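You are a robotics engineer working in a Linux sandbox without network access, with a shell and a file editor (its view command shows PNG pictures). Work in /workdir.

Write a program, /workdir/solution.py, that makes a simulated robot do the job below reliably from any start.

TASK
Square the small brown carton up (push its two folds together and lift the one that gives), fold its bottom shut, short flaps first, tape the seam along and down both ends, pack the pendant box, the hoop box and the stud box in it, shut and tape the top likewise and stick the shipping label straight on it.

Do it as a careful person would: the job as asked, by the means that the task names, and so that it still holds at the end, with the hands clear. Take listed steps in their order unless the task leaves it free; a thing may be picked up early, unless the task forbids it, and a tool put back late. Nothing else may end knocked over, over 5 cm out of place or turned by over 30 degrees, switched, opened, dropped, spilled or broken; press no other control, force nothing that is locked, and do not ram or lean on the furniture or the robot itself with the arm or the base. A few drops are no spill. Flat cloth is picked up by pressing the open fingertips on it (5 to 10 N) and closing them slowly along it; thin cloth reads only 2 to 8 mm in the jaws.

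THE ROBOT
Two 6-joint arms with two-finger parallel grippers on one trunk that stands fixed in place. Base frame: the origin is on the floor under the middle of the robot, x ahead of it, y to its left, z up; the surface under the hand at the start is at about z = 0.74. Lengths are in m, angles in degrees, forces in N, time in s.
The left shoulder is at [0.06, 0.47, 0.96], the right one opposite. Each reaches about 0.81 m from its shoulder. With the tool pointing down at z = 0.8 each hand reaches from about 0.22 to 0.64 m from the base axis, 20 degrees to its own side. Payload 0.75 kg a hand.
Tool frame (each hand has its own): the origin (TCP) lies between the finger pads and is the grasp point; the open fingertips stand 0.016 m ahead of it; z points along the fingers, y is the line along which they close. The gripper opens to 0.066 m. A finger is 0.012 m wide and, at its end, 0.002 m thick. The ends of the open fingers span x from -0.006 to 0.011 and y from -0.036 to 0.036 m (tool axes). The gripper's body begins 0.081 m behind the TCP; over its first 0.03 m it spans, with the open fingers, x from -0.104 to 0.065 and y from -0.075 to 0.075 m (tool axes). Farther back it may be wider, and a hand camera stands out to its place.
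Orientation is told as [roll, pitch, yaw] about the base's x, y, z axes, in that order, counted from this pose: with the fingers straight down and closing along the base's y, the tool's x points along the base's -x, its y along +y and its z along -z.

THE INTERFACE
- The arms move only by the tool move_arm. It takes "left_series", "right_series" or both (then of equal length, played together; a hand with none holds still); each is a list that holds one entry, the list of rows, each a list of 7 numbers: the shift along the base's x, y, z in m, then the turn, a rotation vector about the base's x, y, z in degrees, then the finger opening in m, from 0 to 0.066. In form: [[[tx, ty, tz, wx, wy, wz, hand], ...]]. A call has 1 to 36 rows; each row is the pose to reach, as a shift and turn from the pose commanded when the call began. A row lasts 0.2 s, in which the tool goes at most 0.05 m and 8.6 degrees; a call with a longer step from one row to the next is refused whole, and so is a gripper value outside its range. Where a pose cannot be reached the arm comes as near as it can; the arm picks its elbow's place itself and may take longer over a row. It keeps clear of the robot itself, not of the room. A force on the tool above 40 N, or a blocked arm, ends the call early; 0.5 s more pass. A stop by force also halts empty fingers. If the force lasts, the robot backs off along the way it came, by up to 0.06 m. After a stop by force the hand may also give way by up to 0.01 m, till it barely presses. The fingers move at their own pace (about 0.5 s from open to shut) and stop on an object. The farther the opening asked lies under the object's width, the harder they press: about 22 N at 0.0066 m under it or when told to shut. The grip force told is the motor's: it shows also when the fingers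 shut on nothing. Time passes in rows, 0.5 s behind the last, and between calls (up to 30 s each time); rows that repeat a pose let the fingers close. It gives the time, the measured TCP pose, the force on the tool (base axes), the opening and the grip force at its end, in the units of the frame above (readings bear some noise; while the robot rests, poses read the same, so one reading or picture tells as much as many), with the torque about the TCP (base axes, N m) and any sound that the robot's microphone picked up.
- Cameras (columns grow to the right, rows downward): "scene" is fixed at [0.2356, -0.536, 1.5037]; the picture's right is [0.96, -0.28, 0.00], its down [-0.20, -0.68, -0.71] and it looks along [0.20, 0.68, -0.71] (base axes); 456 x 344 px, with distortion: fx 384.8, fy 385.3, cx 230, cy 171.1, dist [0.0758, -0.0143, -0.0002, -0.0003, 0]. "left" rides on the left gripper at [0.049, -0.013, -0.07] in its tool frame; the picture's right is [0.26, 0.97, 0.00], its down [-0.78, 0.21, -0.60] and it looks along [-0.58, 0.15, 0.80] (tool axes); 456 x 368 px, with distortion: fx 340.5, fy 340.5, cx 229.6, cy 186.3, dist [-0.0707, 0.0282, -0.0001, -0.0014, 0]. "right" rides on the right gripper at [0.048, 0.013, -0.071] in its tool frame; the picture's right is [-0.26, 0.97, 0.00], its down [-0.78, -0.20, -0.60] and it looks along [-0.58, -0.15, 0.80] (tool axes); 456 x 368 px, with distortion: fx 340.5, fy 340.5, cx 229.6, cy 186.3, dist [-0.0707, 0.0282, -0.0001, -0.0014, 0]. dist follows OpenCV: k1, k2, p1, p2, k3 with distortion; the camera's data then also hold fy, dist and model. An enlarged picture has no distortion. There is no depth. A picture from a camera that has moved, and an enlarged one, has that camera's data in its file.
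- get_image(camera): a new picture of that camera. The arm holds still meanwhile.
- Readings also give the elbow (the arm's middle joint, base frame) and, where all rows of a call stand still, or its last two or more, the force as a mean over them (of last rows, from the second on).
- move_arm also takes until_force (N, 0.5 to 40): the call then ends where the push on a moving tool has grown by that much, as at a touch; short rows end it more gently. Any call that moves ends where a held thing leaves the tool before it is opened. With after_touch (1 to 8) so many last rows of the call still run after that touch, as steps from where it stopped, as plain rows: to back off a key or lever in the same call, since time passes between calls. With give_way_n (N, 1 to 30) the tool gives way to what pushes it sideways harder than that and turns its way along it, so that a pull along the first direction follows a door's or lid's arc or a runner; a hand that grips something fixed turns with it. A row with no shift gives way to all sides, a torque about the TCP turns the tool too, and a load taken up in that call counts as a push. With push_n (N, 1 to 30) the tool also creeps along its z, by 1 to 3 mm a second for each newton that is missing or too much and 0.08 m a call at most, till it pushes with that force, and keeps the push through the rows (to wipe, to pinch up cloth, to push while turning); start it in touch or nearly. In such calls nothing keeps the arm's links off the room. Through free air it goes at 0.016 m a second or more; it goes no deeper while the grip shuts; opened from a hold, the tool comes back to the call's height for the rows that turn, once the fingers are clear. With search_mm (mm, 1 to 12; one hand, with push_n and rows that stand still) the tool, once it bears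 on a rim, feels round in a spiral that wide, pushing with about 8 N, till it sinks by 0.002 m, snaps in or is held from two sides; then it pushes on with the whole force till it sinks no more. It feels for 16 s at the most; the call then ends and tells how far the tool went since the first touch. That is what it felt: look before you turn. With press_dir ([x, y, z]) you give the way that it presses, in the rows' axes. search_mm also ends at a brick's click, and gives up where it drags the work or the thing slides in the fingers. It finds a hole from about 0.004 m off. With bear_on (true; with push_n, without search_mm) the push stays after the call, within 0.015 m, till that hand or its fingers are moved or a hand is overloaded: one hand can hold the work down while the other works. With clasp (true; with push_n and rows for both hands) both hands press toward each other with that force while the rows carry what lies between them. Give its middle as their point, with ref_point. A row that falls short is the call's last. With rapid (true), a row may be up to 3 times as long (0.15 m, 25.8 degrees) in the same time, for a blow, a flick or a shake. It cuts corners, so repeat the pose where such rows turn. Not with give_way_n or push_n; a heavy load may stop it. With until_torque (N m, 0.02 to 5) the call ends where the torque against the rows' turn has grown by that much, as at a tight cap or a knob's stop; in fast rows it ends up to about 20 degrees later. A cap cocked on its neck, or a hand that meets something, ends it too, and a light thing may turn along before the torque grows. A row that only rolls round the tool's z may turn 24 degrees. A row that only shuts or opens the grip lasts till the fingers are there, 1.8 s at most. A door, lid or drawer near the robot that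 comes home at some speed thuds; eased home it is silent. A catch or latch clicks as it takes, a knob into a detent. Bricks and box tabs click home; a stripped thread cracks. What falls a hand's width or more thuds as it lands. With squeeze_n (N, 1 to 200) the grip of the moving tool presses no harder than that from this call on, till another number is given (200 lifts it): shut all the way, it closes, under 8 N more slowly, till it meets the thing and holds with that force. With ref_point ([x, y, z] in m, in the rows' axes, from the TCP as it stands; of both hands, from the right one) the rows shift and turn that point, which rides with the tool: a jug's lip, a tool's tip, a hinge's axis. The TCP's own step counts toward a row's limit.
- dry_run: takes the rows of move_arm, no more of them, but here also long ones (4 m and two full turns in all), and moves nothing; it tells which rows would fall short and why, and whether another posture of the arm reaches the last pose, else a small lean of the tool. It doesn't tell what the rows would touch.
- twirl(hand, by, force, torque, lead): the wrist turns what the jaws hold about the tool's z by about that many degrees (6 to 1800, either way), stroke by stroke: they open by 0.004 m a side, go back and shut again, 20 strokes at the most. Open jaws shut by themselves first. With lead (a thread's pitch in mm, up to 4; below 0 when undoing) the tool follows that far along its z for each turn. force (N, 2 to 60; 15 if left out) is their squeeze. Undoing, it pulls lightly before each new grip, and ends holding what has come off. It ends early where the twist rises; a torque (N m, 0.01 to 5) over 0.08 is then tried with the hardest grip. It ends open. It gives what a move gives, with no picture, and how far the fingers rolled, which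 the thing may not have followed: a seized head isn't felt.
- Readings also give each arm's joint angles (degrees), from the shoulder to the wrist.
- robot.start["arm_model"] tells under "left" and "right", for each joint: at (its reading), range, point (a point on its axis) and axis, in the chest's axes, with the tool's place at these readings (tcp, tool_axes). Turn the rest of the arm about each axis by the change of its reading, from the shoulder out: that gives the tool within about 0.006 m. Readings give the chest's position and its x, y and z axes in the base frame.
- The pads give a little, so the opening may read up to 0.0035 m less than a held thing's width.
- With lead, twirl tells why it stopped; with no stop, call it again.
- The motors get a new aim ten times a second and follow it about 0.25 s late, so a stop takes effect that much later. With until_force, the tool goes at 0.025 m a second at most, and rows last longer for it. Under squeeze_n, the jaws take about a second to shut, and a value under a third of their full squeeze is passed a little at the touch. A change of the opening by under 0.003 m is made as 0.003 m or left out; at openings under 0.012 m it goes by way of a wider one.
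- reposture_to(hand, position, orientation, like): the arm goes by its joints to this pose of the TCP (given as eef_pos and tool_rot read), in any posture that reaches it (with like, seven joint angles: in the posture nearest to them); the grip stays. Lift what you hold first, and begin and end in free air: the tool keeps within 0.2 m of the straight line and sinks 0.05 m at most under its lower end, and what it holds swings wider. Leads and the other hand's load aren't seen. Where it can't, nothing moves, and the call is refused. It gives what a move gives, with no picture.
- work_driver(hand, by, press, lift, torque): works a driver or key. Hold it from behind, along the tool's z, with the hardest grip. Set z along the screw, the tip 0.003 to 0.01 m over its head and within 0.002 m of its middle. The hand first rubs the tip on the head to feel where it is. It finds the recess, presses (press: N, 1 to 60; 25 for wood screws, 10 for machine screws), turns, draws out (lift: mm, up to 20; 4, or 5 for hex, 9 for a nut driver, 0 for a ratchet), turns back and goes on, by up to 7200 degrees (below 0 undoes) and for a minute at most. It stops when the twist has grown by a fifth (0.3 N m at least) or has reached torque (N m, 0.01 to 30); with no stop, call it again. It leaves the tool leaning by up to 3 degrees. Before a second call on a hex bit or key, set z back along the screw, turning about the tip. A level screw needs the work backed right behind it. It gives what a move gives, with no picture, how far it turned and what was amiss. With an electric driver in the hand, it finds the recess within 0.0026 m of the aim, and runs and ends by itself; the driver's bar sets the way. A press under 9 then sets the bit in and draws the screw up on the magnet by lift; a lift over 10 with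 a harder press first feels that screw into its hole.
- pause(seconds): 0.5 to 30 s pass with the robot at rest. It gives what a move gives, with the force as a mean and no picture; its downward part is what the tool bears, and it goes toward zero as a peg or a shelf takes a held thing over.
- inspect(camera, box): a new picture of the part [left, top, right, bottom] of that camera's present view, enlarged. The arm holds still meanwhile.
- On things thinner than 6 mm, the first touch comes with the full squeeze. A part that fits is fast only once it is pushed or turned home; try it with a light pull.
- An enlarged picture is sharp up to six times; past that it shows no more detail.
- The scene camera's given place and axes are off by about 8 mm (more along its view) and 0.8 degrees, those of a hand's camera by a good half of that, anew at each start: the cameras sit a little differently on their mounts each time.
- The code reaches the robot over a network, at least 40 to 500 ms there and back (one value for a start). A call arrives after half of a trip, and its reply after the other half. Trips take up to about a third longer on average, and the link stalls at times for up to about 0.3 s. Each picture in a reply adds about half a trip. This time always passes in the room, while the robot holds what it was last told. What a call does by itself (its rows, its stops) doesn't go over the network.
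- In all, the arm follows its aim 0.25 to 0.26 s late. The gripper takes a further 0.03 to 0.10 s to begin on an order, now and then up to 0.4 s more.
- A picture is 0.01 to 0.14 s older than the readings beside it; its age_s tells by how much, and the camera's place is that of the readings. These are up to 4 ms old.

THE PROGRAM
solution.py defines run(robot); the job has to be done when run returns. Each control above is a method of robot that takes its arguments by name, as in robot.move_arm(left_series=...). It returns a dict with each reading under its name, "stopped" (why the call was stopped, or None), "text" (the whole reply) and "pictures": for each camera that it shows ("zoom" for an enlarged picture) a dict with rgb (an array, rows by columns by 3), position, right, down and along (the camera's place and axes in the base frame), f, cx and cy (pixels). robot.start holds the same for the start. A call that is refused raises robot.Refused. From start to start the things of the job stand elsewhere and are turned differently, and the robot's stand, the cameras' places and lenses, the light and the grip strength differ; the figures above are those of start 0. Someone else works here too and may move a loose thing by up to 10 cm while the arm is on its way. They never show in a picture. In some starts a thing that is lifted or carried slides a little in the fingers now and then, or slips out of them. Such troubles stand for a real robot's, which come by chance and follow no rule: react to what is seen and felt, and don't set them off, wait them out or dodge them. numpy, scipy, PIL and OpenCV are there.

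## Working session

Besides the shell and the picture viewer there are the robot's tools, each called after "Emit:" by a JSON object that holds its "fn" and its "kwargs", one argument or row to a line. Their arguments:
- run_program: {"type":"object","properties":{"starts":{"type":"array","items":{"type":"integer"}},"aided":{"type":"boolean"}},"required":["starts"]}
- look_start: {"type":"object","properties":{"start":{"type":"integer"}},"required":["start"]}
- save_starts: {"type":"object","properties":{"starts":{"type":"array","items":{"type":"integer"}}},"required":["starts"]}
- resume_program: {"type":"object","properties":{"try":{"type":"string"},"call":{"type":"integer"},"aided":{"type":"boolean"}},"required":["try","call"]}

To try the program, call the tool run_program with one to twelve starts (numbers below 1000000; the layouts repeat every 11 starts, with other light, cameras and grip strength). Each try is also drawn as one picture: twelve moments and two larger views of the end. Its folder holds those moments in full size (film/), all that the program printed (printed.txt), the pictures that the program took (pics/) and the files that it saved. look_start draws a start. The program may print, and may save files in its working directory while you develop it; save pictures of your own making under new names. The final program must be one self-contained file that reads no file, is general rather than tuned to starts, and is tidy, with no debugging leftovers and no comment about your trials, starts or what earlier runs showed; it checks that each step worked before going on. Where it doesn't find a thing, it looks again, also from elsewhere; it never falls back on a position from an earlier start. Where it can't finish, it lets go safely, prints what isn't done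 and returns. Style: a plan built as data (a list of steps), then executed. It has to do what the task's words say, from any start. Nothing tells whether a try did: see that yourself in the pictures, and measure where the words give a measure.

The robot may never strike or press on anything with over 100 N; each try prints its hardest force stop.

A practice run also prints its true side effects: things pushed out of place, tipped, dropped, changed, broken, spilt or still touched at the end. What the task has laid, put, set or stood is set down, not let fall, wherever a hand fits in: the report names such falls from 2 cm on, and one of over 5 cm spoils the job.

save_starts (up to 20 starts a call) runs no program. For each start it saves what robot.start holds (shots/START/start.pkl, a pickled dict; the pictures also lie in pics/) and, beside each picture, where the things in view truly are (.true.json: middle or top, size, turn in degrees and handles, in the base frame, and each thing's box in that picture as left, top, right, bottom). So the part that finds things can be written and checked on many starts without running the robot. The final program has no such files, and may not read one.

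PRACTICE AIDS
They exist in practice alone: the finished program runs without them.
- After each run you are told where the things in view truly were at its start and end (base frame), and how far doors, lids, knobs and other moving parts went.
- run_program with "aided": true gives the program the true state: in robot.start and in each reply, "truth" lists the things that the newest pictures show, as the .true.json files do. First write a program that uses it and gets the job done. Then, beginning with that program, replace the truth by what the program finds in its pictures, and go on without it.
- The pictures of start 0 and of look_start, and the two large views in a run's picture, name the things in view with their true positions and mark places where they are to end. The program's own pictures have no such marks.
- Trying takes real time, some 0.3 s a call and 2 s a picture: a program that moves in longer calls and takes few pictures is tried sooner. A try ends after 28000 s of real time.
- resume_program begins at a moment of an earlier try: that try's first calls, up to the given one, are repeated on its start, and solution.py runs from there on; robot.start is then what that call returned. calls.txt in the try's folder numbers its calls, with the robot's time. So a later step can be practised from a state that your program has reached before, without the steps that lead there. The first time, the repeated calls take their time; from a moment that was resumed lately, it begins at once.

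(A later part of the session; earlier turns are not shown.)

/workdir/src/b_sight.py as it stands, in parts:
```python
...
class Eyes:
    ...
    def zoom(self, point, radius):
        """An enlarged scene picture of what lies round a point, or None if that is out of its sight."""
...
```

Emit:
{"fn": "resume_program", "kwargs": {
  "try": "080_start16",
  "call": 348,
  "aided": true
}}

```text
start 16: the program ran to its end; ended at 601 s after 95 calls; force stops 0; side effects: none; picture: runs/081_start16/film.png
truly, at the start (base frame, m): pendant box middle [0.284, -0.09, 0.757], turned -120.0 degrees; small brown carton inside top [0.28, 0.275, 0.818], turned -90.0 degrees; hoop box middle [0.411, -0.108, 0.757], turned -144.0 degrees; stud box middle [0.503, 0.13, 0.757], turned 129.0 degrees; shipping label middle [0.513, -0.05, 0.815], turned -90.0 degrees; small brown carton left top flap middle [0.4, 0.3, 0.748], turned to 0.0 degrees (shut 90.0, open 0.0); small brown carton front top flap middle [0.404, 0.275, 0.742], turned to 0.0 degrees (shut 90.0, open 0.0); small brown carton left wall middle [0.32, 0.3, 0.748], turned to 2.0 degrees (shut 90.0, open 0.0); small brown carton left bottom flap middle [0.24, 0.3, 0.748], turned to 0.0 degrees (shut 90.0, open 0.0); small brown carton back top flap middle [0.404, 0.125, 0.751], turned to 0.0 degrees (shut 90.0, open 0.0); red tape gun middle [0.354, 0.504, 0.769], turned 10.0 degrees; small brown carton back wall middle [0.32, 0.125, 0.751], turned to 178.0 degrees (shut 90.0, open 0.0); small brown carton right top flap middle [0.4, 0.1, 0.744], turned to -0.0 degrees (shut 90.0, open 0.0); small brown carton right wall middle [0.32, 0.1, 0.744], turned to 2.0 degrees (shut 90.0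, open 0.0); small brown carton back bottom flap middle [0.236, 0.125, 0.751], turned to 0.0 degrees (shut 90.0, open 0.0); leaflet middle [0.689, 0.28, 0.873], turned -90.0 degrees
truly, at the end (base frame, m): small brown carton middle [0.325, 0.123, 0.861], turned -100.0 degrees; pendant box middle [0.296, -0.595, 0.757], turned -89.0 degrees; small brown carton inside top [0.4, 0.11, 0.901], turned -100.0 degrees; hoop box middle [0.297, -0.488, 0.757], turned -89.0 degrees; stud box middle [0.297, -0.378, 0.757], turned 92.0 degrees; shipping label middle [0.513, -0.05, 0.815], turned -90.0 degrees; red tape gun middle [0.354, 0.501, 0.769], turned 16.0 degrees; hook bar middle [0.447, -0.52, 0.748], turned -90.0 degrees; small brown carton front bottom flap middle [0.362, 0.117, 0.907], turned to 90.0 degrees (shut 90.0, open 0.0); copper fan pendant middle [0.527, -0.315, 0.77], turned -90.0 degrees; rack foot middle [0.555, -0.52, 0.859], turned -90.0 degrees; black fan pendant middle [0.563, -0.315, 0.77], turned -90.0 degrees; small brown carton front top flap middle [0.325, 0.123, 0.778], turned to 1.1 degrees (shut 90.0, open 0.0); small brown carton back bottom flap middle [0.438, 0.103, 0.907], turned to 89.7 degrees (shut 90.0, open 0.0)
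truly, parts that move: small brown carton left top flap turns from 90 (shut) to 0 (open) degrees: 0 at the start, 0 to 0 on the way, 0 at the end; small brown carton front top flap turns from 90 (shut) to 0 (open) degrees: 0 at the start, 0 to 3.7 on the way, 1.1 at the end; small brown carton left wall turns from 90 (shut) to 0 (open) degrees: 2 at the start, 2 to 89.8 on the way, 89.7 at the end; small brown carton left bottom flap turns from 90 (shut) to 0 (open) degrees: 0 at the start, 0 to 90 on the way, 89.9 at the end; small brown carton back top flap turns from 90 (shut) to 0 (open) degrees: 0 at the start, 0 to 3.4 on the way, 3 at the end; small brown carton back wall turns from 90 (shut) to 0 (open) degrees: 178 at the start, 90.2 to 178 on the way, 90.3 at the end; small brown carton right top flap turns from 90 (shut) to 0 (open) degrees: -0 at the start, -0 to -0 on the way, -0 at the end; small brown carton right wall turns from 90 (shut) to 0 (open) degrees: 2 at the start, 2 to 89.8 on the way, 89.7 at the end
hut_f:93 r [0.391 0.102 0.917] lag [-1  7 30] F [-1 -7 14] w 0.0000 | c [0.394 0.097 0.861] yaw -101 phi 90 bB:90 bt:3 fB:90 lB:90 rB:90
  f29 carton s q0.59 [0.395 0.101] [-100, 91, 90, 90, 91, 90] err [1, 4, 1, 2, 0, 0, 2, 0] 0s
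  fold 2: 90 true 90
  fold 3: 88 true 90
== 11 ('shut_flaps',) done: call 370 t 514
   375 [ 0.116 -0.04   8.     4.   ] F [-8. 12. -9.] roller [120  13 -34] err [-16  -9   0] [-3  5  0] th 7 age 0
  c [0.394 0.097 0.861] yaw -101 phi 90 bB:90 bt:3 fB:90 lB:90 rB:90
   379 [ 0.116 -0.004  8.     4.   ] F [ -8.  15. -10.] roller [117  13   2] err [-17  -9   1] [-3  5  0] th 7 age 0
  c [0.394 0.097 0.861] yaw -101 phi 90 bB:90 bt:3 fB:90 lB:90 rB:90
   383 [ 0.1    0.018 10.   ] F [  6. -16.   3.] roller [103   8  20] err [-3 -9  0] [-3  1 -1] th 11 age 0
  c [0.394 0.097 0.861] yaw -101 phi 90 bB:90 bt:3 fB:90 lB:90 rB:90
   387 [ 0.096  0.012 12.     0.    10.   ] F [  6. -11.   5.] roller [98  2 11] err [-4 -9  0] [-3  1 -1] th 12 age 0
  c [0.394 0.097 0.861] yaw -101 phi 90 bB:90 bt:3 fB:90 lB:90 rB:90
   391 [ 0.085  0.012 14.     0.    10.   ] F [  5. -12.   6.] roller [88  1 12] err [-4 -9 -1] [-3  1 -1] th 14 age 0
  c [0.394 0.097 0.861] yaw -101 phi 90 bB:90 bt:3 fB:90 lB:90 rB:90
== 12 ('start_tape',) done: call 393 t 530
   397 [-0.06   0.012 24.     0.    10.   ] F [ 6. -6.  5.] roller [-64   0  12] err [-4 -9 -1] [-2  1 -2] th 21 age 0
  c [0.394 0.097 0.861] yaw -101 phi 90 bB:90 fB:90 ft:4 rB:90
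   408 [-0.1    0.012 58.     0.     4.   ] F [ 0. -1.  4.] roller [-105    5   12] err [-4 -5 -4] [ 0  1 -1] th 53 age 0
  c [0.398 0.106 0.867] yaw -100 tip 3 phi 90 bB:90 fB:90 ft:3 rB:90
   412 [-0.116 -0.004 63.    -3.   ] F [2. 3. 5.] roller [-114    2    6] err [-2 -4 -3] [ 1  1 -2] th 66 age 0
  c [0.398 0.105 0.862] yaw -100 phi 90 bB:90 fB:90 rB:90
   416 [-0.116 -0.045 63.    -4.   ] F [ 4. 10. 13.] roller [-112    5    6] err [-11  11 -24] [4 8 2] th 77 age 0
  c [0.399 0.105 0.861] yaw -100 phi 90 bB:90 fB:90 rB:90
   420 [-0.116 -0.045 52.    -4.   ] F [ 1. 12.  3.] roller [-112    6    6] err [-15  12 -20] [5 8 1] th 65 age 0
  c [0.399 0.105 0.861] yaw -100 phi 90 bB:90 fB:90 rB:90
   424 [-0.116 -0.045 38.    -4.   ] F [-0. 12.  9.] roller [-112    5    6] err [-6 18 -8] [6 3 3] th 48 age 0
  c [0.398 0.105 0.861] yaw -100 phi 90 bB:90 fB:90 rB:90
   # 428 heard: snap
== 13 ('run_tape',) done: call 431 t 581
  f30 tape g sl q0.77 [0.388 0.518] [16] err [2, 0, 1] 1s
== 14 ('lay_gun',) done: call 443 t 601
```

```bash
cd /workdir; head -4 runs/081_start16/printed.txt | cut -c1-200; python3 - <<'E'
import cv2,glob,numpy as np
g=cv2.imread(glob.glob('runs/081_start16/gun_*.png')[0]); Z=sorted(glob.glob('runs/081_start16/pics/*zoom.png')); print(Z)
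row=np.hstack([cv2.imread(Z[k])[:344,:456] for k in (4,8,-2)])
cv2.imwrite('pics/m.png',np.vstack([g[:,:1368],row[:,:1368]]))
E
```

```text
resumed 080_start16/mark_09_48 0.03
   sight grip [-0.076 -0.026 -0.   ] tau 52 roller [131  11  -1] err [-1 -6 -3] [-2  0 -2] th 8 age 0
== 10 ('raise_gun',) done: call 357 t 494
  f28 carton sr q0.65 [0.393 0.101] [-102, 90, 91, 89, 53, 34] err [3, 2, -1, 1, 3, 2, 1, 1] 1s
['runs/081_start16/pics/404_zoom.png', 'runs/081_start16/pics/412_zoom.png', 'runs/081_start16/pics/418_zoom.png', 'runs/081_start16/pics/423_zoom.png', 'runs/081_start16/pics/427_zoom.png', 'runs/081_start16/pics/431_zoom.png', 'runs/081_start16/pics/435_zoom.png', 'runs/081_start16/pics/439_zoom.png', 'runs/081_start16/pics/445_zoom.png', 'runs/081_start16/pics/456_zoom.png', 'runs/081_start16/pics/460_zoom.png', 'runs/081_start16/pics/464_zoom.png', 'runs/081_start16/pics/468_zoom.png', 'runs/081_start16/pics/472_zoom.png', 'runs/081_start16/pics/490_zoom.png']
```

View /workdir/pics/m.png

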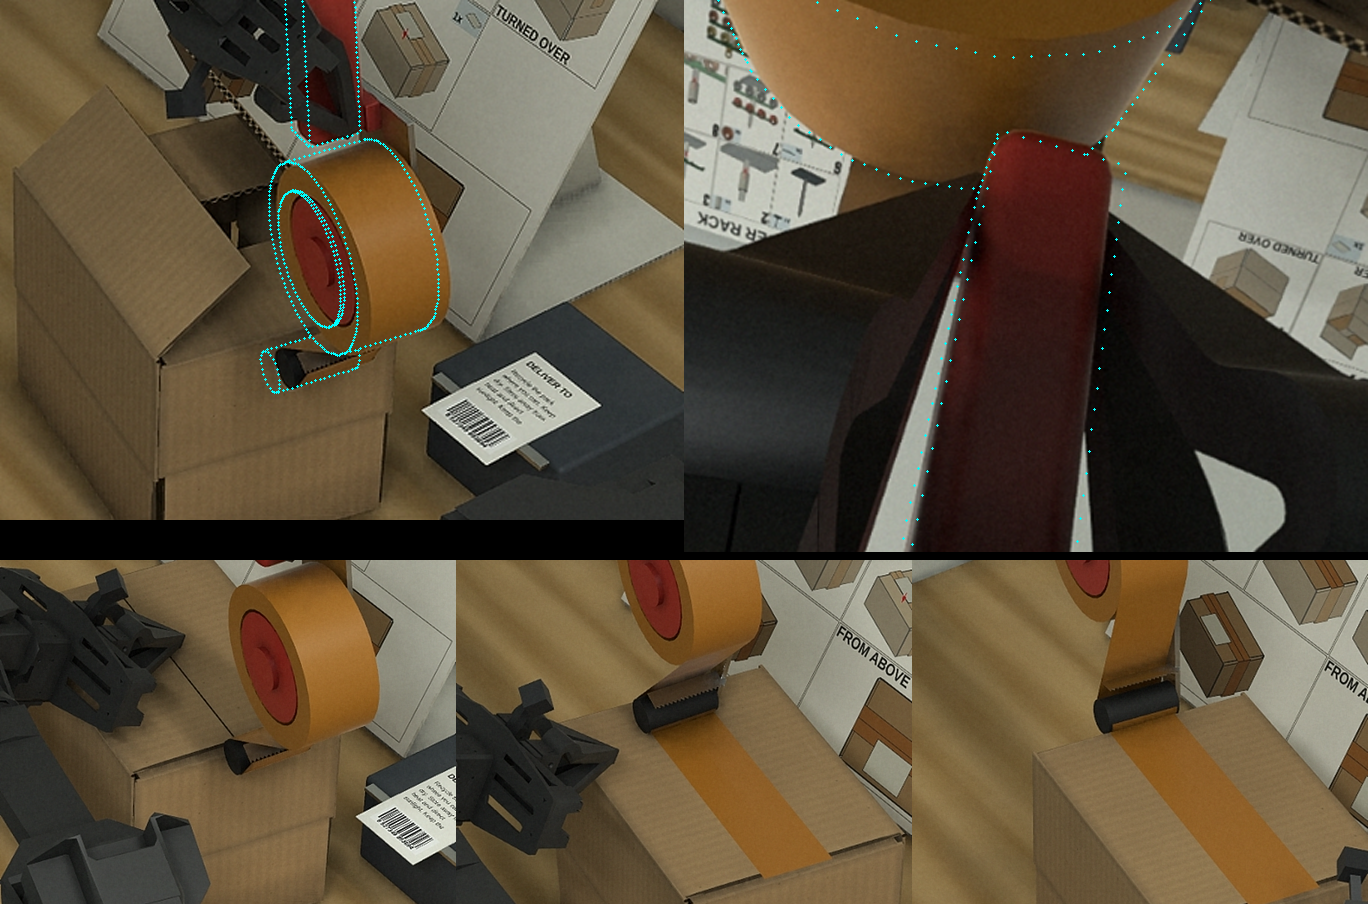

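```bash
cd /workdir && wc -l src/*.py dev/*.py | tail -40 && cat src/a_motion.py
```

```text
   427 src/a_motion.py
   205 src/b_sight.py
   157 src/c_fit.py
   213 src/d_things.py
   149 src/e_job.py
    65 src/f_boxes.py
   141 src/g_erect.py
    97 src/h_close.py
   136 src/i_tape.py
    25 src/y_plan.py
   180 dev/aid.py
     5 dev/cal.py
    28 dev/data.py
    68 dev/fake.py
     5 dev/fakes.py
    27 dev/finds.py
     8 dev/k1.py
    12 dev/lay.py
    14 dev/mont.py
    16 dev/rect.py
    11 dev/stiff.py
    17 dev/t5.py
     1 dev/x.py
    32 dev/x049.py
    16 dev/x055.py
    22 dev/x057.py
    19 dev/x065.py
    17 dev/x068.py
  2113 total
import functools
import itertools
import re

import cv2
import numpy as np
from scipy.optimize import least_squares
from scipy.sparse import coo_matrix
from scipy.sparse.csgraph import connected_components
from scipy.spatial.transform import Rotation

# ---------------------------------------------------------------- geometry

TABLE = 0.74
X, Y, UP = np.eye(3)
DOWN = np.diag([-1.0, 1.0, -1.0])   # the tool's axes with the fingers straight down
OPEN = 0.066                        # widest opening of the fingers
TIP = 0.016                         # the fingertips stand this far ahead of the TCP


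class Failed(Exception):
    """A step did not work out."""


def turn(vector):
    return Rotation.from_rotvec(np.radians(vector)).as_matrix()


def turn_of(matrix):
    return np.degrees(Rotation.from_matrix(matrix).as_rotvec())


def spin(angle):
    c, s = cos(angle), sin(angle)
    return np.array([[c, -s, 0], [s, c, 0], [0, 0, 1]])


def pitch(angle):
    c, s = cos(angle), sin(angle)
    return np.array([[c, 0, s], [0, 1, 0], [-s, 0, c]])


def cos(angle):
    return np.cos(np.radians(angle))


def sin(angle):
    return np.sin(np.radians(angle))


def atan(y, x):
    return np.degrees(np.arctan2(y, x))


def wrap(angle, period=360):
    return (angle + period / 2) % period - period / 2


def norm(vector):
    return np.linalg.norm(vector, axis=-1)


def unit(vector):
    return np.asarray(vector, float) / norm(vector)[..., None]


def heading(vector):
    return atan(vector[1], vector[0])


def toward(angle):
    return np.array([cos(angle), sin(angle), 0])


def at_height(point, z):
    return np.array([point[0], point[1], z])


def arc(angle, along, radius):
    """The point at that angle above a level direction."""
    return radius * (cos(angle) * along + sin(angle) * UP)


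def frame(z, x):
    z = unit(z)
    x = unit(x - z * (x @ z))
    return np.column_stack([x, np.cross(z, x), z])


def tilt(course, lean, roll=0):
    """The tool leaning from straight down to point along a course; roll 0 has the camera below."""
    return spin(course) @ pitch(-lean) @ DOWN @ spin(roll)


def by_tip(tip, axes, opening=None):
    """The pose that puts the fingertips at a place."""
    return tip - TIP * axes[:, 2], axes, opening


# ---------------------------------------------------------------- arms

JOINTS = [0, 1, 3, 4, 5, 6]                         # the readings that belong to real joints
UPPER_ARM, FOREARM, WRIST = (0.0596, 0.3), 0.3, 0.1997
LAG = np.array([.25, .68, .55, .22, .18, .35])      # degrees that friction holds each joint back
STIFFNESS = np.array([55, 300, 265, 48, 48, 10])  # N m for each radian
# Balls that fill the hand, in the tool's axes: x, y, z and radius. The first six move with the fingers.
GRIPPER = np.array([(0, 0, .008, .008), (0, 0, .008, .008), (.004, -.002, -.022, .012), (.004, .002, -.022, .012),
                    (.008, -.007, -.052, .015), (.008, .007, -.052, .015), (0, -.057, -.095, .02), (0, .057, -.095, .02),
                    (0, 0, -.1, .035), (.046, 0, -.082, .022), (-.095, 0, -.118, .026), (-.055, 0, -.135, .022),
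                    (0, 0, -.15, .036), (0, 0, -.2, .04)])
NOTHING = np.zeros((0, 4))


class Hand:
    """One arm. p, R, w and q are what is wanted of it, pos and rot where it truly is."""

    def __init__(self, bot, side):
        self.bot, self.side = bot, side
        self.sign = 1 if side == 'left' else -1
        model = bot.last['arm_model'][side]
        self.shoulder = np.add(model['point'][1], bot.last['chest position'])
        self.limits = np.array(model['range'])[JOINTS] + [2, -2]
        self.offset = np.zeros(6)       # true joint angles less their readings
        self.sag = np.zeros(6)          # readings less the command, at rest
        self.way = np.zeros(6)          # the sense in which each joint last turned
        self.load = NOTHING             # balls that fill what the hand holds
        self.w = float(np.clip(self.width, 0, OPEN))
        self.halt()

    def reading(self, name):
        return np.array(self.bot.last[f'{self.side}_{name}'])

    @property
    def width(self):
        return self.reading('gripper_width')

    @property
    def force(self):
        return self.reading('ft_force')

    @property
    def q_read(self):
        return self.reading('joint angles')[JOINTS]

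    @property
    def pose_read(self):
        return self.reading('eef_pos'), Rotation.from_euler('xyz', self.reading('tool_rot'), True).as_matrix() @ DOWN

    @property
    def pos(self):
        return self.pose_read[0] + self.fk(self.q_read + self.offset)[0] - self.fk(self.q_read)[0]

    @property
    def rot(self):
        return self.fk(self.q_read + self.offset)[1]

    @property
    def lag(self):
        return self.pos - self.p

    def chain(self, q):
        base = spin(-self.sign * q[0])
        elbow = self.shoulder + base @ pitch(q[1]) @ [UPPER_ARM[0], 0, UPPER_ARM[1]]
        fore = base @ pitch(q[1] + q[2])
        return elbow, elbow + FOREARM * fore[:, 2], fore @ spin(-self.sign * q[3]) @ pitch(q[4]) @ spin(-self.sign * q[5])

    def fk(self, q):
        _, wrist, axes = self.chain(q)
        return wrist + WRIST * axes[:, 2], axes

    def postures(self, p, axes):
        """The joint angles that reach a pose."""
        d = p - WRIST * axes[:, 2] - self.shoulder
        upper, kink = np.hypot(*UPPER_ARM), atan(*UPPER_ARM)
        c = (d @ d - upper ** 2 - FOREARM ** 2) / (2 * upper * FOREARM)
        if not -0.88 < c < 0.995:
            return []
        bend = np.degrees(np.arccos(c))
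        lift = atan(np.hypot(d[0], d[1]), d[2]) - atan(FOREARM * sin(bend), upper + FOREARM * c) - kink
        m = (spin(heading(d)) @ pitch(lift + bend + kink)).T @ axes
        a, b, g = atan(m[1, 2], m[0, 2]), atan(np.hypot(m[0, 2], m[1, 2]), m[2, 2]), atan(m[2, 1], -m[2, 0])
        both = [np.array([-self.sign * heading(d), lift, bend + kink,
                          wrap(k - self.sign * a), s * b, wrap(k - self.sign * g)]) for k, s in ((0, 1), (180, -1))]
        return [q for q in both if np.all((q > self.limits[:, 0]) & (q < self.limits[:, 1]))]

    def follow(self, q, poses):
        """The joint angles along a path, as far as the arm gets without a change of posture."""
        path = []
        for pose in poses:
            near = [s for s in self.postures(pose[0], pose[1]) if abs(s - q).max() < 50]
            if not near:
                break
            q = near[0]
            path.append(q)
        return path

    def pressing(self, pose, force, point):
        """The pose to aim at, so that the soft arm stands at a pose and pushes with a force at a point."""
        q = min(self.postures(*pose[:2]), key=lambda q: abs(q - self.q).max(), default=None)
        if q is None:
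            return pose
        lever = (point - pose[0]) @ pose[1]
        moved = np.array([p + axes @ lever for p, axes in map(self.fk, q + np.degrees(np.eye(6) / 1000))])
        return (*self.fk(q + np.degrees(1000 * (moved - point) @ force / STIFFNESS)), *pose[2:])

    def balls(self, q):
        """Balls that fill the forearm, the hand and its load: their middles for each row of joint angles, and radii."""
        q = np.atleast_2d(q) * [-self.sign, 1, 1, -self.sign, 1, -self.sign]
        upper, fore = (Rotation.from_euler('ZY', np.c_[q[:, 0], bend], True) for bend in (q[:, 1], q[:, 1] + q[:, 2]))
        elbow = self.shoulder + upper.apply([UPPER_ARM[0], 0, UPPER_ARM[1]])
        arm = elbow[:, None] + fore.apply(UP)[:, None] * np.linspace(0, FOREARM, 7)[:, None]
        held = np.vstack([GRIPPER, self.load]) + [0, 0, WRIST, 0]
        held[:6, 1] += np.tile([-0.5, 0.5], 3) * self.width
        axes = (fore * Rotation.from_euler('ZYZ', q[:, 3:], True)).as_matrix()
        hand = arm[:, -1:] + held[:, :3] @ axes.transpose(0, 2, 1)
        return np.concatenate([hand, arm[:, :-1]], 1), np.r_[held[:, 3], [0.035] * 6]

    def halt(self):
        """Takes the place where the arm stands for its command."""
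        self.command, self.way = self.pose_read, np.zeros(6)
        self.p, self.R, self.q = self.pos, self.rot, self.q_read + self.offset

    def aim(self, q, way):
        return q - self.offset + LAG * way - self.sag

    def trim(self):
        """At rest in free air, what is left between the wanted and the reached angles is sag."""
        if abs(self.q[4]) > 8:
            self.sag = np.clip(self.sag + self.q_read + self.offset - self.q, -4, 4)


def densify(start, poses, step, swing):
    """Fills in rows between poses for one or both hands; None keeps the value before."""
    now, rows = list(start), []
    for k in range(max(map(len, poses))):
        goals = [[a if b is None else b for a, b in itertools.zip_longest(c, track[min(k, len(track) - 1)])]
                 for c, track in zip(now, poses)]
        turns = [turn_of(g[1] @ c[1].T) for c, g in zip(now, goals)]
        n = max(max(norm(g[0] - c[0]) / step, norm(t) / swing) for c, g, t in zip(now, goals, turns))
        n = max(1, int(np.ceil(n - 1e-6)))
        for f in np.arange(1, n + 1) / n:
            rows.append([(c[0] + (g[0] - c[0]) * f, turn(t * f) @ c[1], c[2] + (g[2] - c[2]) * f)
                         for c, g, t in zip(now, goals, turns)])
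        now = goals
    return list(zip(*rows))


class Block:
    """An upright box that the arms keep clear of."""

    def __init__(self, centre, size, top, yaw=0):
        self.centre, self.half, self.top, self.axes = at_height(centre, 0), np.array(size) / 2, top, spin(yaw)

    def distance(self, points):
        beside = abs((points - self.centre) @ self.axes)[..., :2] - self.half
        return np.maximum(beside.max(-1), points[..., 2] - self.top)


class Bot:
    """Moves the two arms in true coordinates."""

    def __init__(self, robot):
        self.robot, self.last = robot, robot.start
        self.left, self.right = self.hands = Hand(self, 'left'), Hand(self, 'right')
        self.blocks = {'table': Block((1, 0), (1.7, 3), TABLE), 'stand': Block((0, 0), (0.356, 1.3), 0.833)}

    def call(self, name, **arguments):
        reply = getattr(self.robot, name)(**arguments)
        if 'left_eef_pos' in reply:
            self.last = reply
        return reply

    def play(self, tracks, step=0.035, swing=6.5, free=False, **options):
        """Takes one or both hands through poses (place, axes, opening). Tells whether they got through."""
        hands = list(tracks)
        dense = densify([(h.p, h.R, h.w) for h in hands], [tracks[h] for h in hands], step, swing)
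        rows = {h: self.rows(h, poses) for h, poses in zip(hands, dense)}
        for first in range(0, len(dense[0]), 36):
            part = {h: rows[h][first:first + 36] for h in hands}
            series = {f'{h.side}_series': [[[*map(float, p - h.command[0]), *map(float, turn_of(R @ h.command[1].T)),
                                             float(np.clip(pose[2], 0, OPEN))] for (p, R), pose, *_ in part[h]]]
                      for h in hands}
            reply = self.call('move_arm', **series, **options)
            for h in hands:
                h.command, (h.p, h.R, h.w), h.q, h.way = part[h][-1]
            if reply['stopped'] or any('out of reach' in key for key in reply):
                row = re.search(r'row (\d+)', reply['stopped'] or '')
                for h in hands:
                    h.w = part[h][min(int(row[1]), len(part[h])) - 1 if row else -1][1][2]
                    h.halt()
                return False
        if free:
            for h in hands:
                h.trim()
        return True

    @staticmethod
    def rows(hand, poses):
        path = hand.follow(hand.q, poses)
        if len(path) < len(poses):
            raise Failed(f'the {hand.side} hand cannot reach {np.round(poses[len(path)][0], 3)}')
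        rows, last, way, (p, axes) = [], hand.q, hand.way, hand.command
        for pose, q in zip(poses, path):
            way, last = np.clip(way + (q - last) / 0.06, -1, 1), q
            goal = hand.fk(hand.aim(q, way))
            shift, swing = goal[0] - p, turn_of(goal[1] @ axes.T)
            p = p + shift * min(1, 0.049 / (norm(shift) + 1e-9))
            axes = turn(swing * min(1, 8.4 / (norm(swing) + 1e-9))) @ axes
            rows.append(((p, axes), pose, q, way))
        return rows

    def go(self, hand, *poses, **options):
        return self.play({hand: poses}, **options)

    def fly(self, hand, *poses, **options):
        return self.play({hand: poses}, free=True, **options)

    def shift(self, hand, vector, **options):
        return self.go(hand, (hand.p + vector,), **options)

    def grip(self, hand, opening, **options):
        return self.go(hand, (None, None, opening), **options)

    def settle(self, goals, most=0.02):
        """Aims beyond the goals till the hands are truly there."""
        for _ in range(3):
            if max(norm(h.pos - goal) for h, goal in goals.items()) > 0.0015:
                self.play({h: [(goal + np.clip(h.p - h.pos, -most, most),)] for h, goal in goals.items()})

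    def track(self, hand, poses, most=0.015, **options):
        """Goes from pose to pose, making up at each for what the hand fell short at the one before."""
        lead = np.zeros(3)
        for p, *rest in poses:
            self.go(hand, (p + lead, *rest), **options)
            lead = np.clip(lead - 0.8 * (hand.pos - p), -most, most)

    def clearance(self, hand, q, ignore=()):
        """For each row of joint angles, the distance from the things round the arm."""
        middles, radii = hand.balls(q)
        return np.min([block.distance(middles) - radii for name, block in self.blocks.items() if name not in ignore], (0, 2))

    def apart(self, hand, q):
        """For each row of joint angles, the distance from the other arm."""
        other = self.hands[hand is self.left]
        (middles, radii), (others, their_radii) = hand.balls(q), other.balls(other.q)
        return (norm(middles[:, :, None] - others) - radii[:, None] - their_radii).min((1, 2))

    def posture_for(self, hand, poses, ignore=(), margin=0.008):
        """Joint angles at the first pose from which the arm can go through all poses, or None."""
        dense = densify([(poses[0][0], poses[0][1], 0)], [poses], 0.03, 8)[0]
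        best = None, -np.inf
        for q in hand.postures(*poses[0][:2]):
            path = np.array(hand.follow(q, dense))
            if len(path) == len(dense) and self.clearance(hand, path, ignore).min() > margin:
                room = min((path - hand.limits[:, 0]).min(0)[3:].min(), (hand.limits[:, 1] - path).min(0)[3:].min())
                score = min(room, 20) + min(abs(path[:, 4]).min(), 15) - abs(q - hand.q).sum() / 40
                if room > 5 and path[:, 2].min() > 30 and score > best[1]:
                    best = q, score
        return best[0]

    def travel(self, hand, poses, ignore=(), margin=0.008):
        """Brings the hand through free air to the first of the poses, in a posture that suits them all."""
        goal = self.posture_for(hand, poses, ignore, margin)
        if goal is None:
            raise Failed(f'the {hand.side} hand has no posture for {np.round(poses[0][0], 3)}')
        if len(poses[0]) > 2 and poses[0][2] is not None and abs(poses[0][2] - hand.w) > 0.002:
            self.grip(hand, poses[0][2])
        self.move_joints(hand, goal)

    def move_joints(self, hand, goal):
        """Goes by the joints, and by way of two other postures where the direct way is not free.
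        A hand with a load keeps pointing downward."""
        def room(q):
            middles = hand.balls(q)[0]
            hanging = middles[:, 13, 2] - middles[:, 12, 2] + 0.015 if len(hand.load) else 1
            return np.minimum(np.minimum(self.clearance(hand, q), self.apart(hand, q) - 0.01), hanging)

        def score(corners):
            path = np.vstack([np.linspace(a, b, int(abs(b - a).max() / 4) + 2) for a, b in zip(corners, corners[1:])])
            near_ends = [left + abs(path - end).max(1) / 1500 for left, end in zip(at_ends, corners[[0, -1]])]
            short = (room(path) - np.min(near_ends, 0).clip(max=0.03)).min()
            return min(short, 0) - abs(np.diff(corners, axis=0) * [1, 1, 1, 0.4, 0.6, 0.3]).sum() / 40000, short

        at_ends, chance = room([hand.q, goal]) - 0.004, np.random.default_rng(0)
        best = np.array([hand.q, goal])
        result = score(best)
        if result[1] < 0:
            best = np.linspace(hand.q, goal, 4)
            for number in range(900):
                corners = (np.linspace(hand.q, goal, 4) if number < 150 else best).copy()
                corners[1:3] += chance.normal(0, 1, (2, 6)) * [20, 20, 20, 30, 25, 30] * chance.choice([0.15, 0.4, 1.2])
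                corners[1:3] = np.clip(corners[1:3], np.r_[-60, -60, 30, hand.limits[3:, 0] + 6], np.r_[110, 60, 150, hand.limits[3:, 1] - 6])
                result, best = max((result, best), (score(corners), corners), key=lambda pair: pair[0])
                if number > 300 and result[1] >= 0:
                    break
        if result[1] < -0.018:
            raise Failed(f'the {hand.side} arm finds no free way')
        for a, b in zip(best, best[1:]):
            for q in np.linspace(a, b, int(abs(b - a).max() / 70) + 2)[1:]:
                self.hop(hand, q)
        hand.trim()

    def hop(self, hand, q):
        way = np.clip(hand.way + (q - hand.q) / 0.06, -1, 1)
        aim = np.clip(hand.aim(q, way), *hand.limits.T)
        p, axes = hand.fk(aim)
        try:
            self.call('reposture_to', hand=hand.side, position=p.tolist(), like=np.insert(aim, 2, 0).tolist(),
                      orientation=Rotation.from_matrix(axes @ DOWN).as_euler('xyz', True).tolist())
        except self.robot.Refused as refusal:
            if abs(q - hand.q).max() < 12:
                raise Failed(f'the {hand.side} arm cannot move on: {refusal}')
            self.hop(hand, (hand.q + q) / 2)
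            return self.hop(hand, q)
        hand.command, hand.q, hand.way = (p, axes), q, way
        hand.p, hand.R = hand.fk(q)

    def touch(self, hand, direction, distance):
        """Steps along a direction till something stands in the way."""
        push = -hand.force @ direction
        for _ in range(int(distance / 0.003)):
            before = hand.pos
            self.shift(hand, 0.003 * direction)
            push, earlier = -hand.force @ direction, push
            if (hand.pos - before) @ direction < 0.0006 and push > earlier + 3:
                return True
        return False
```

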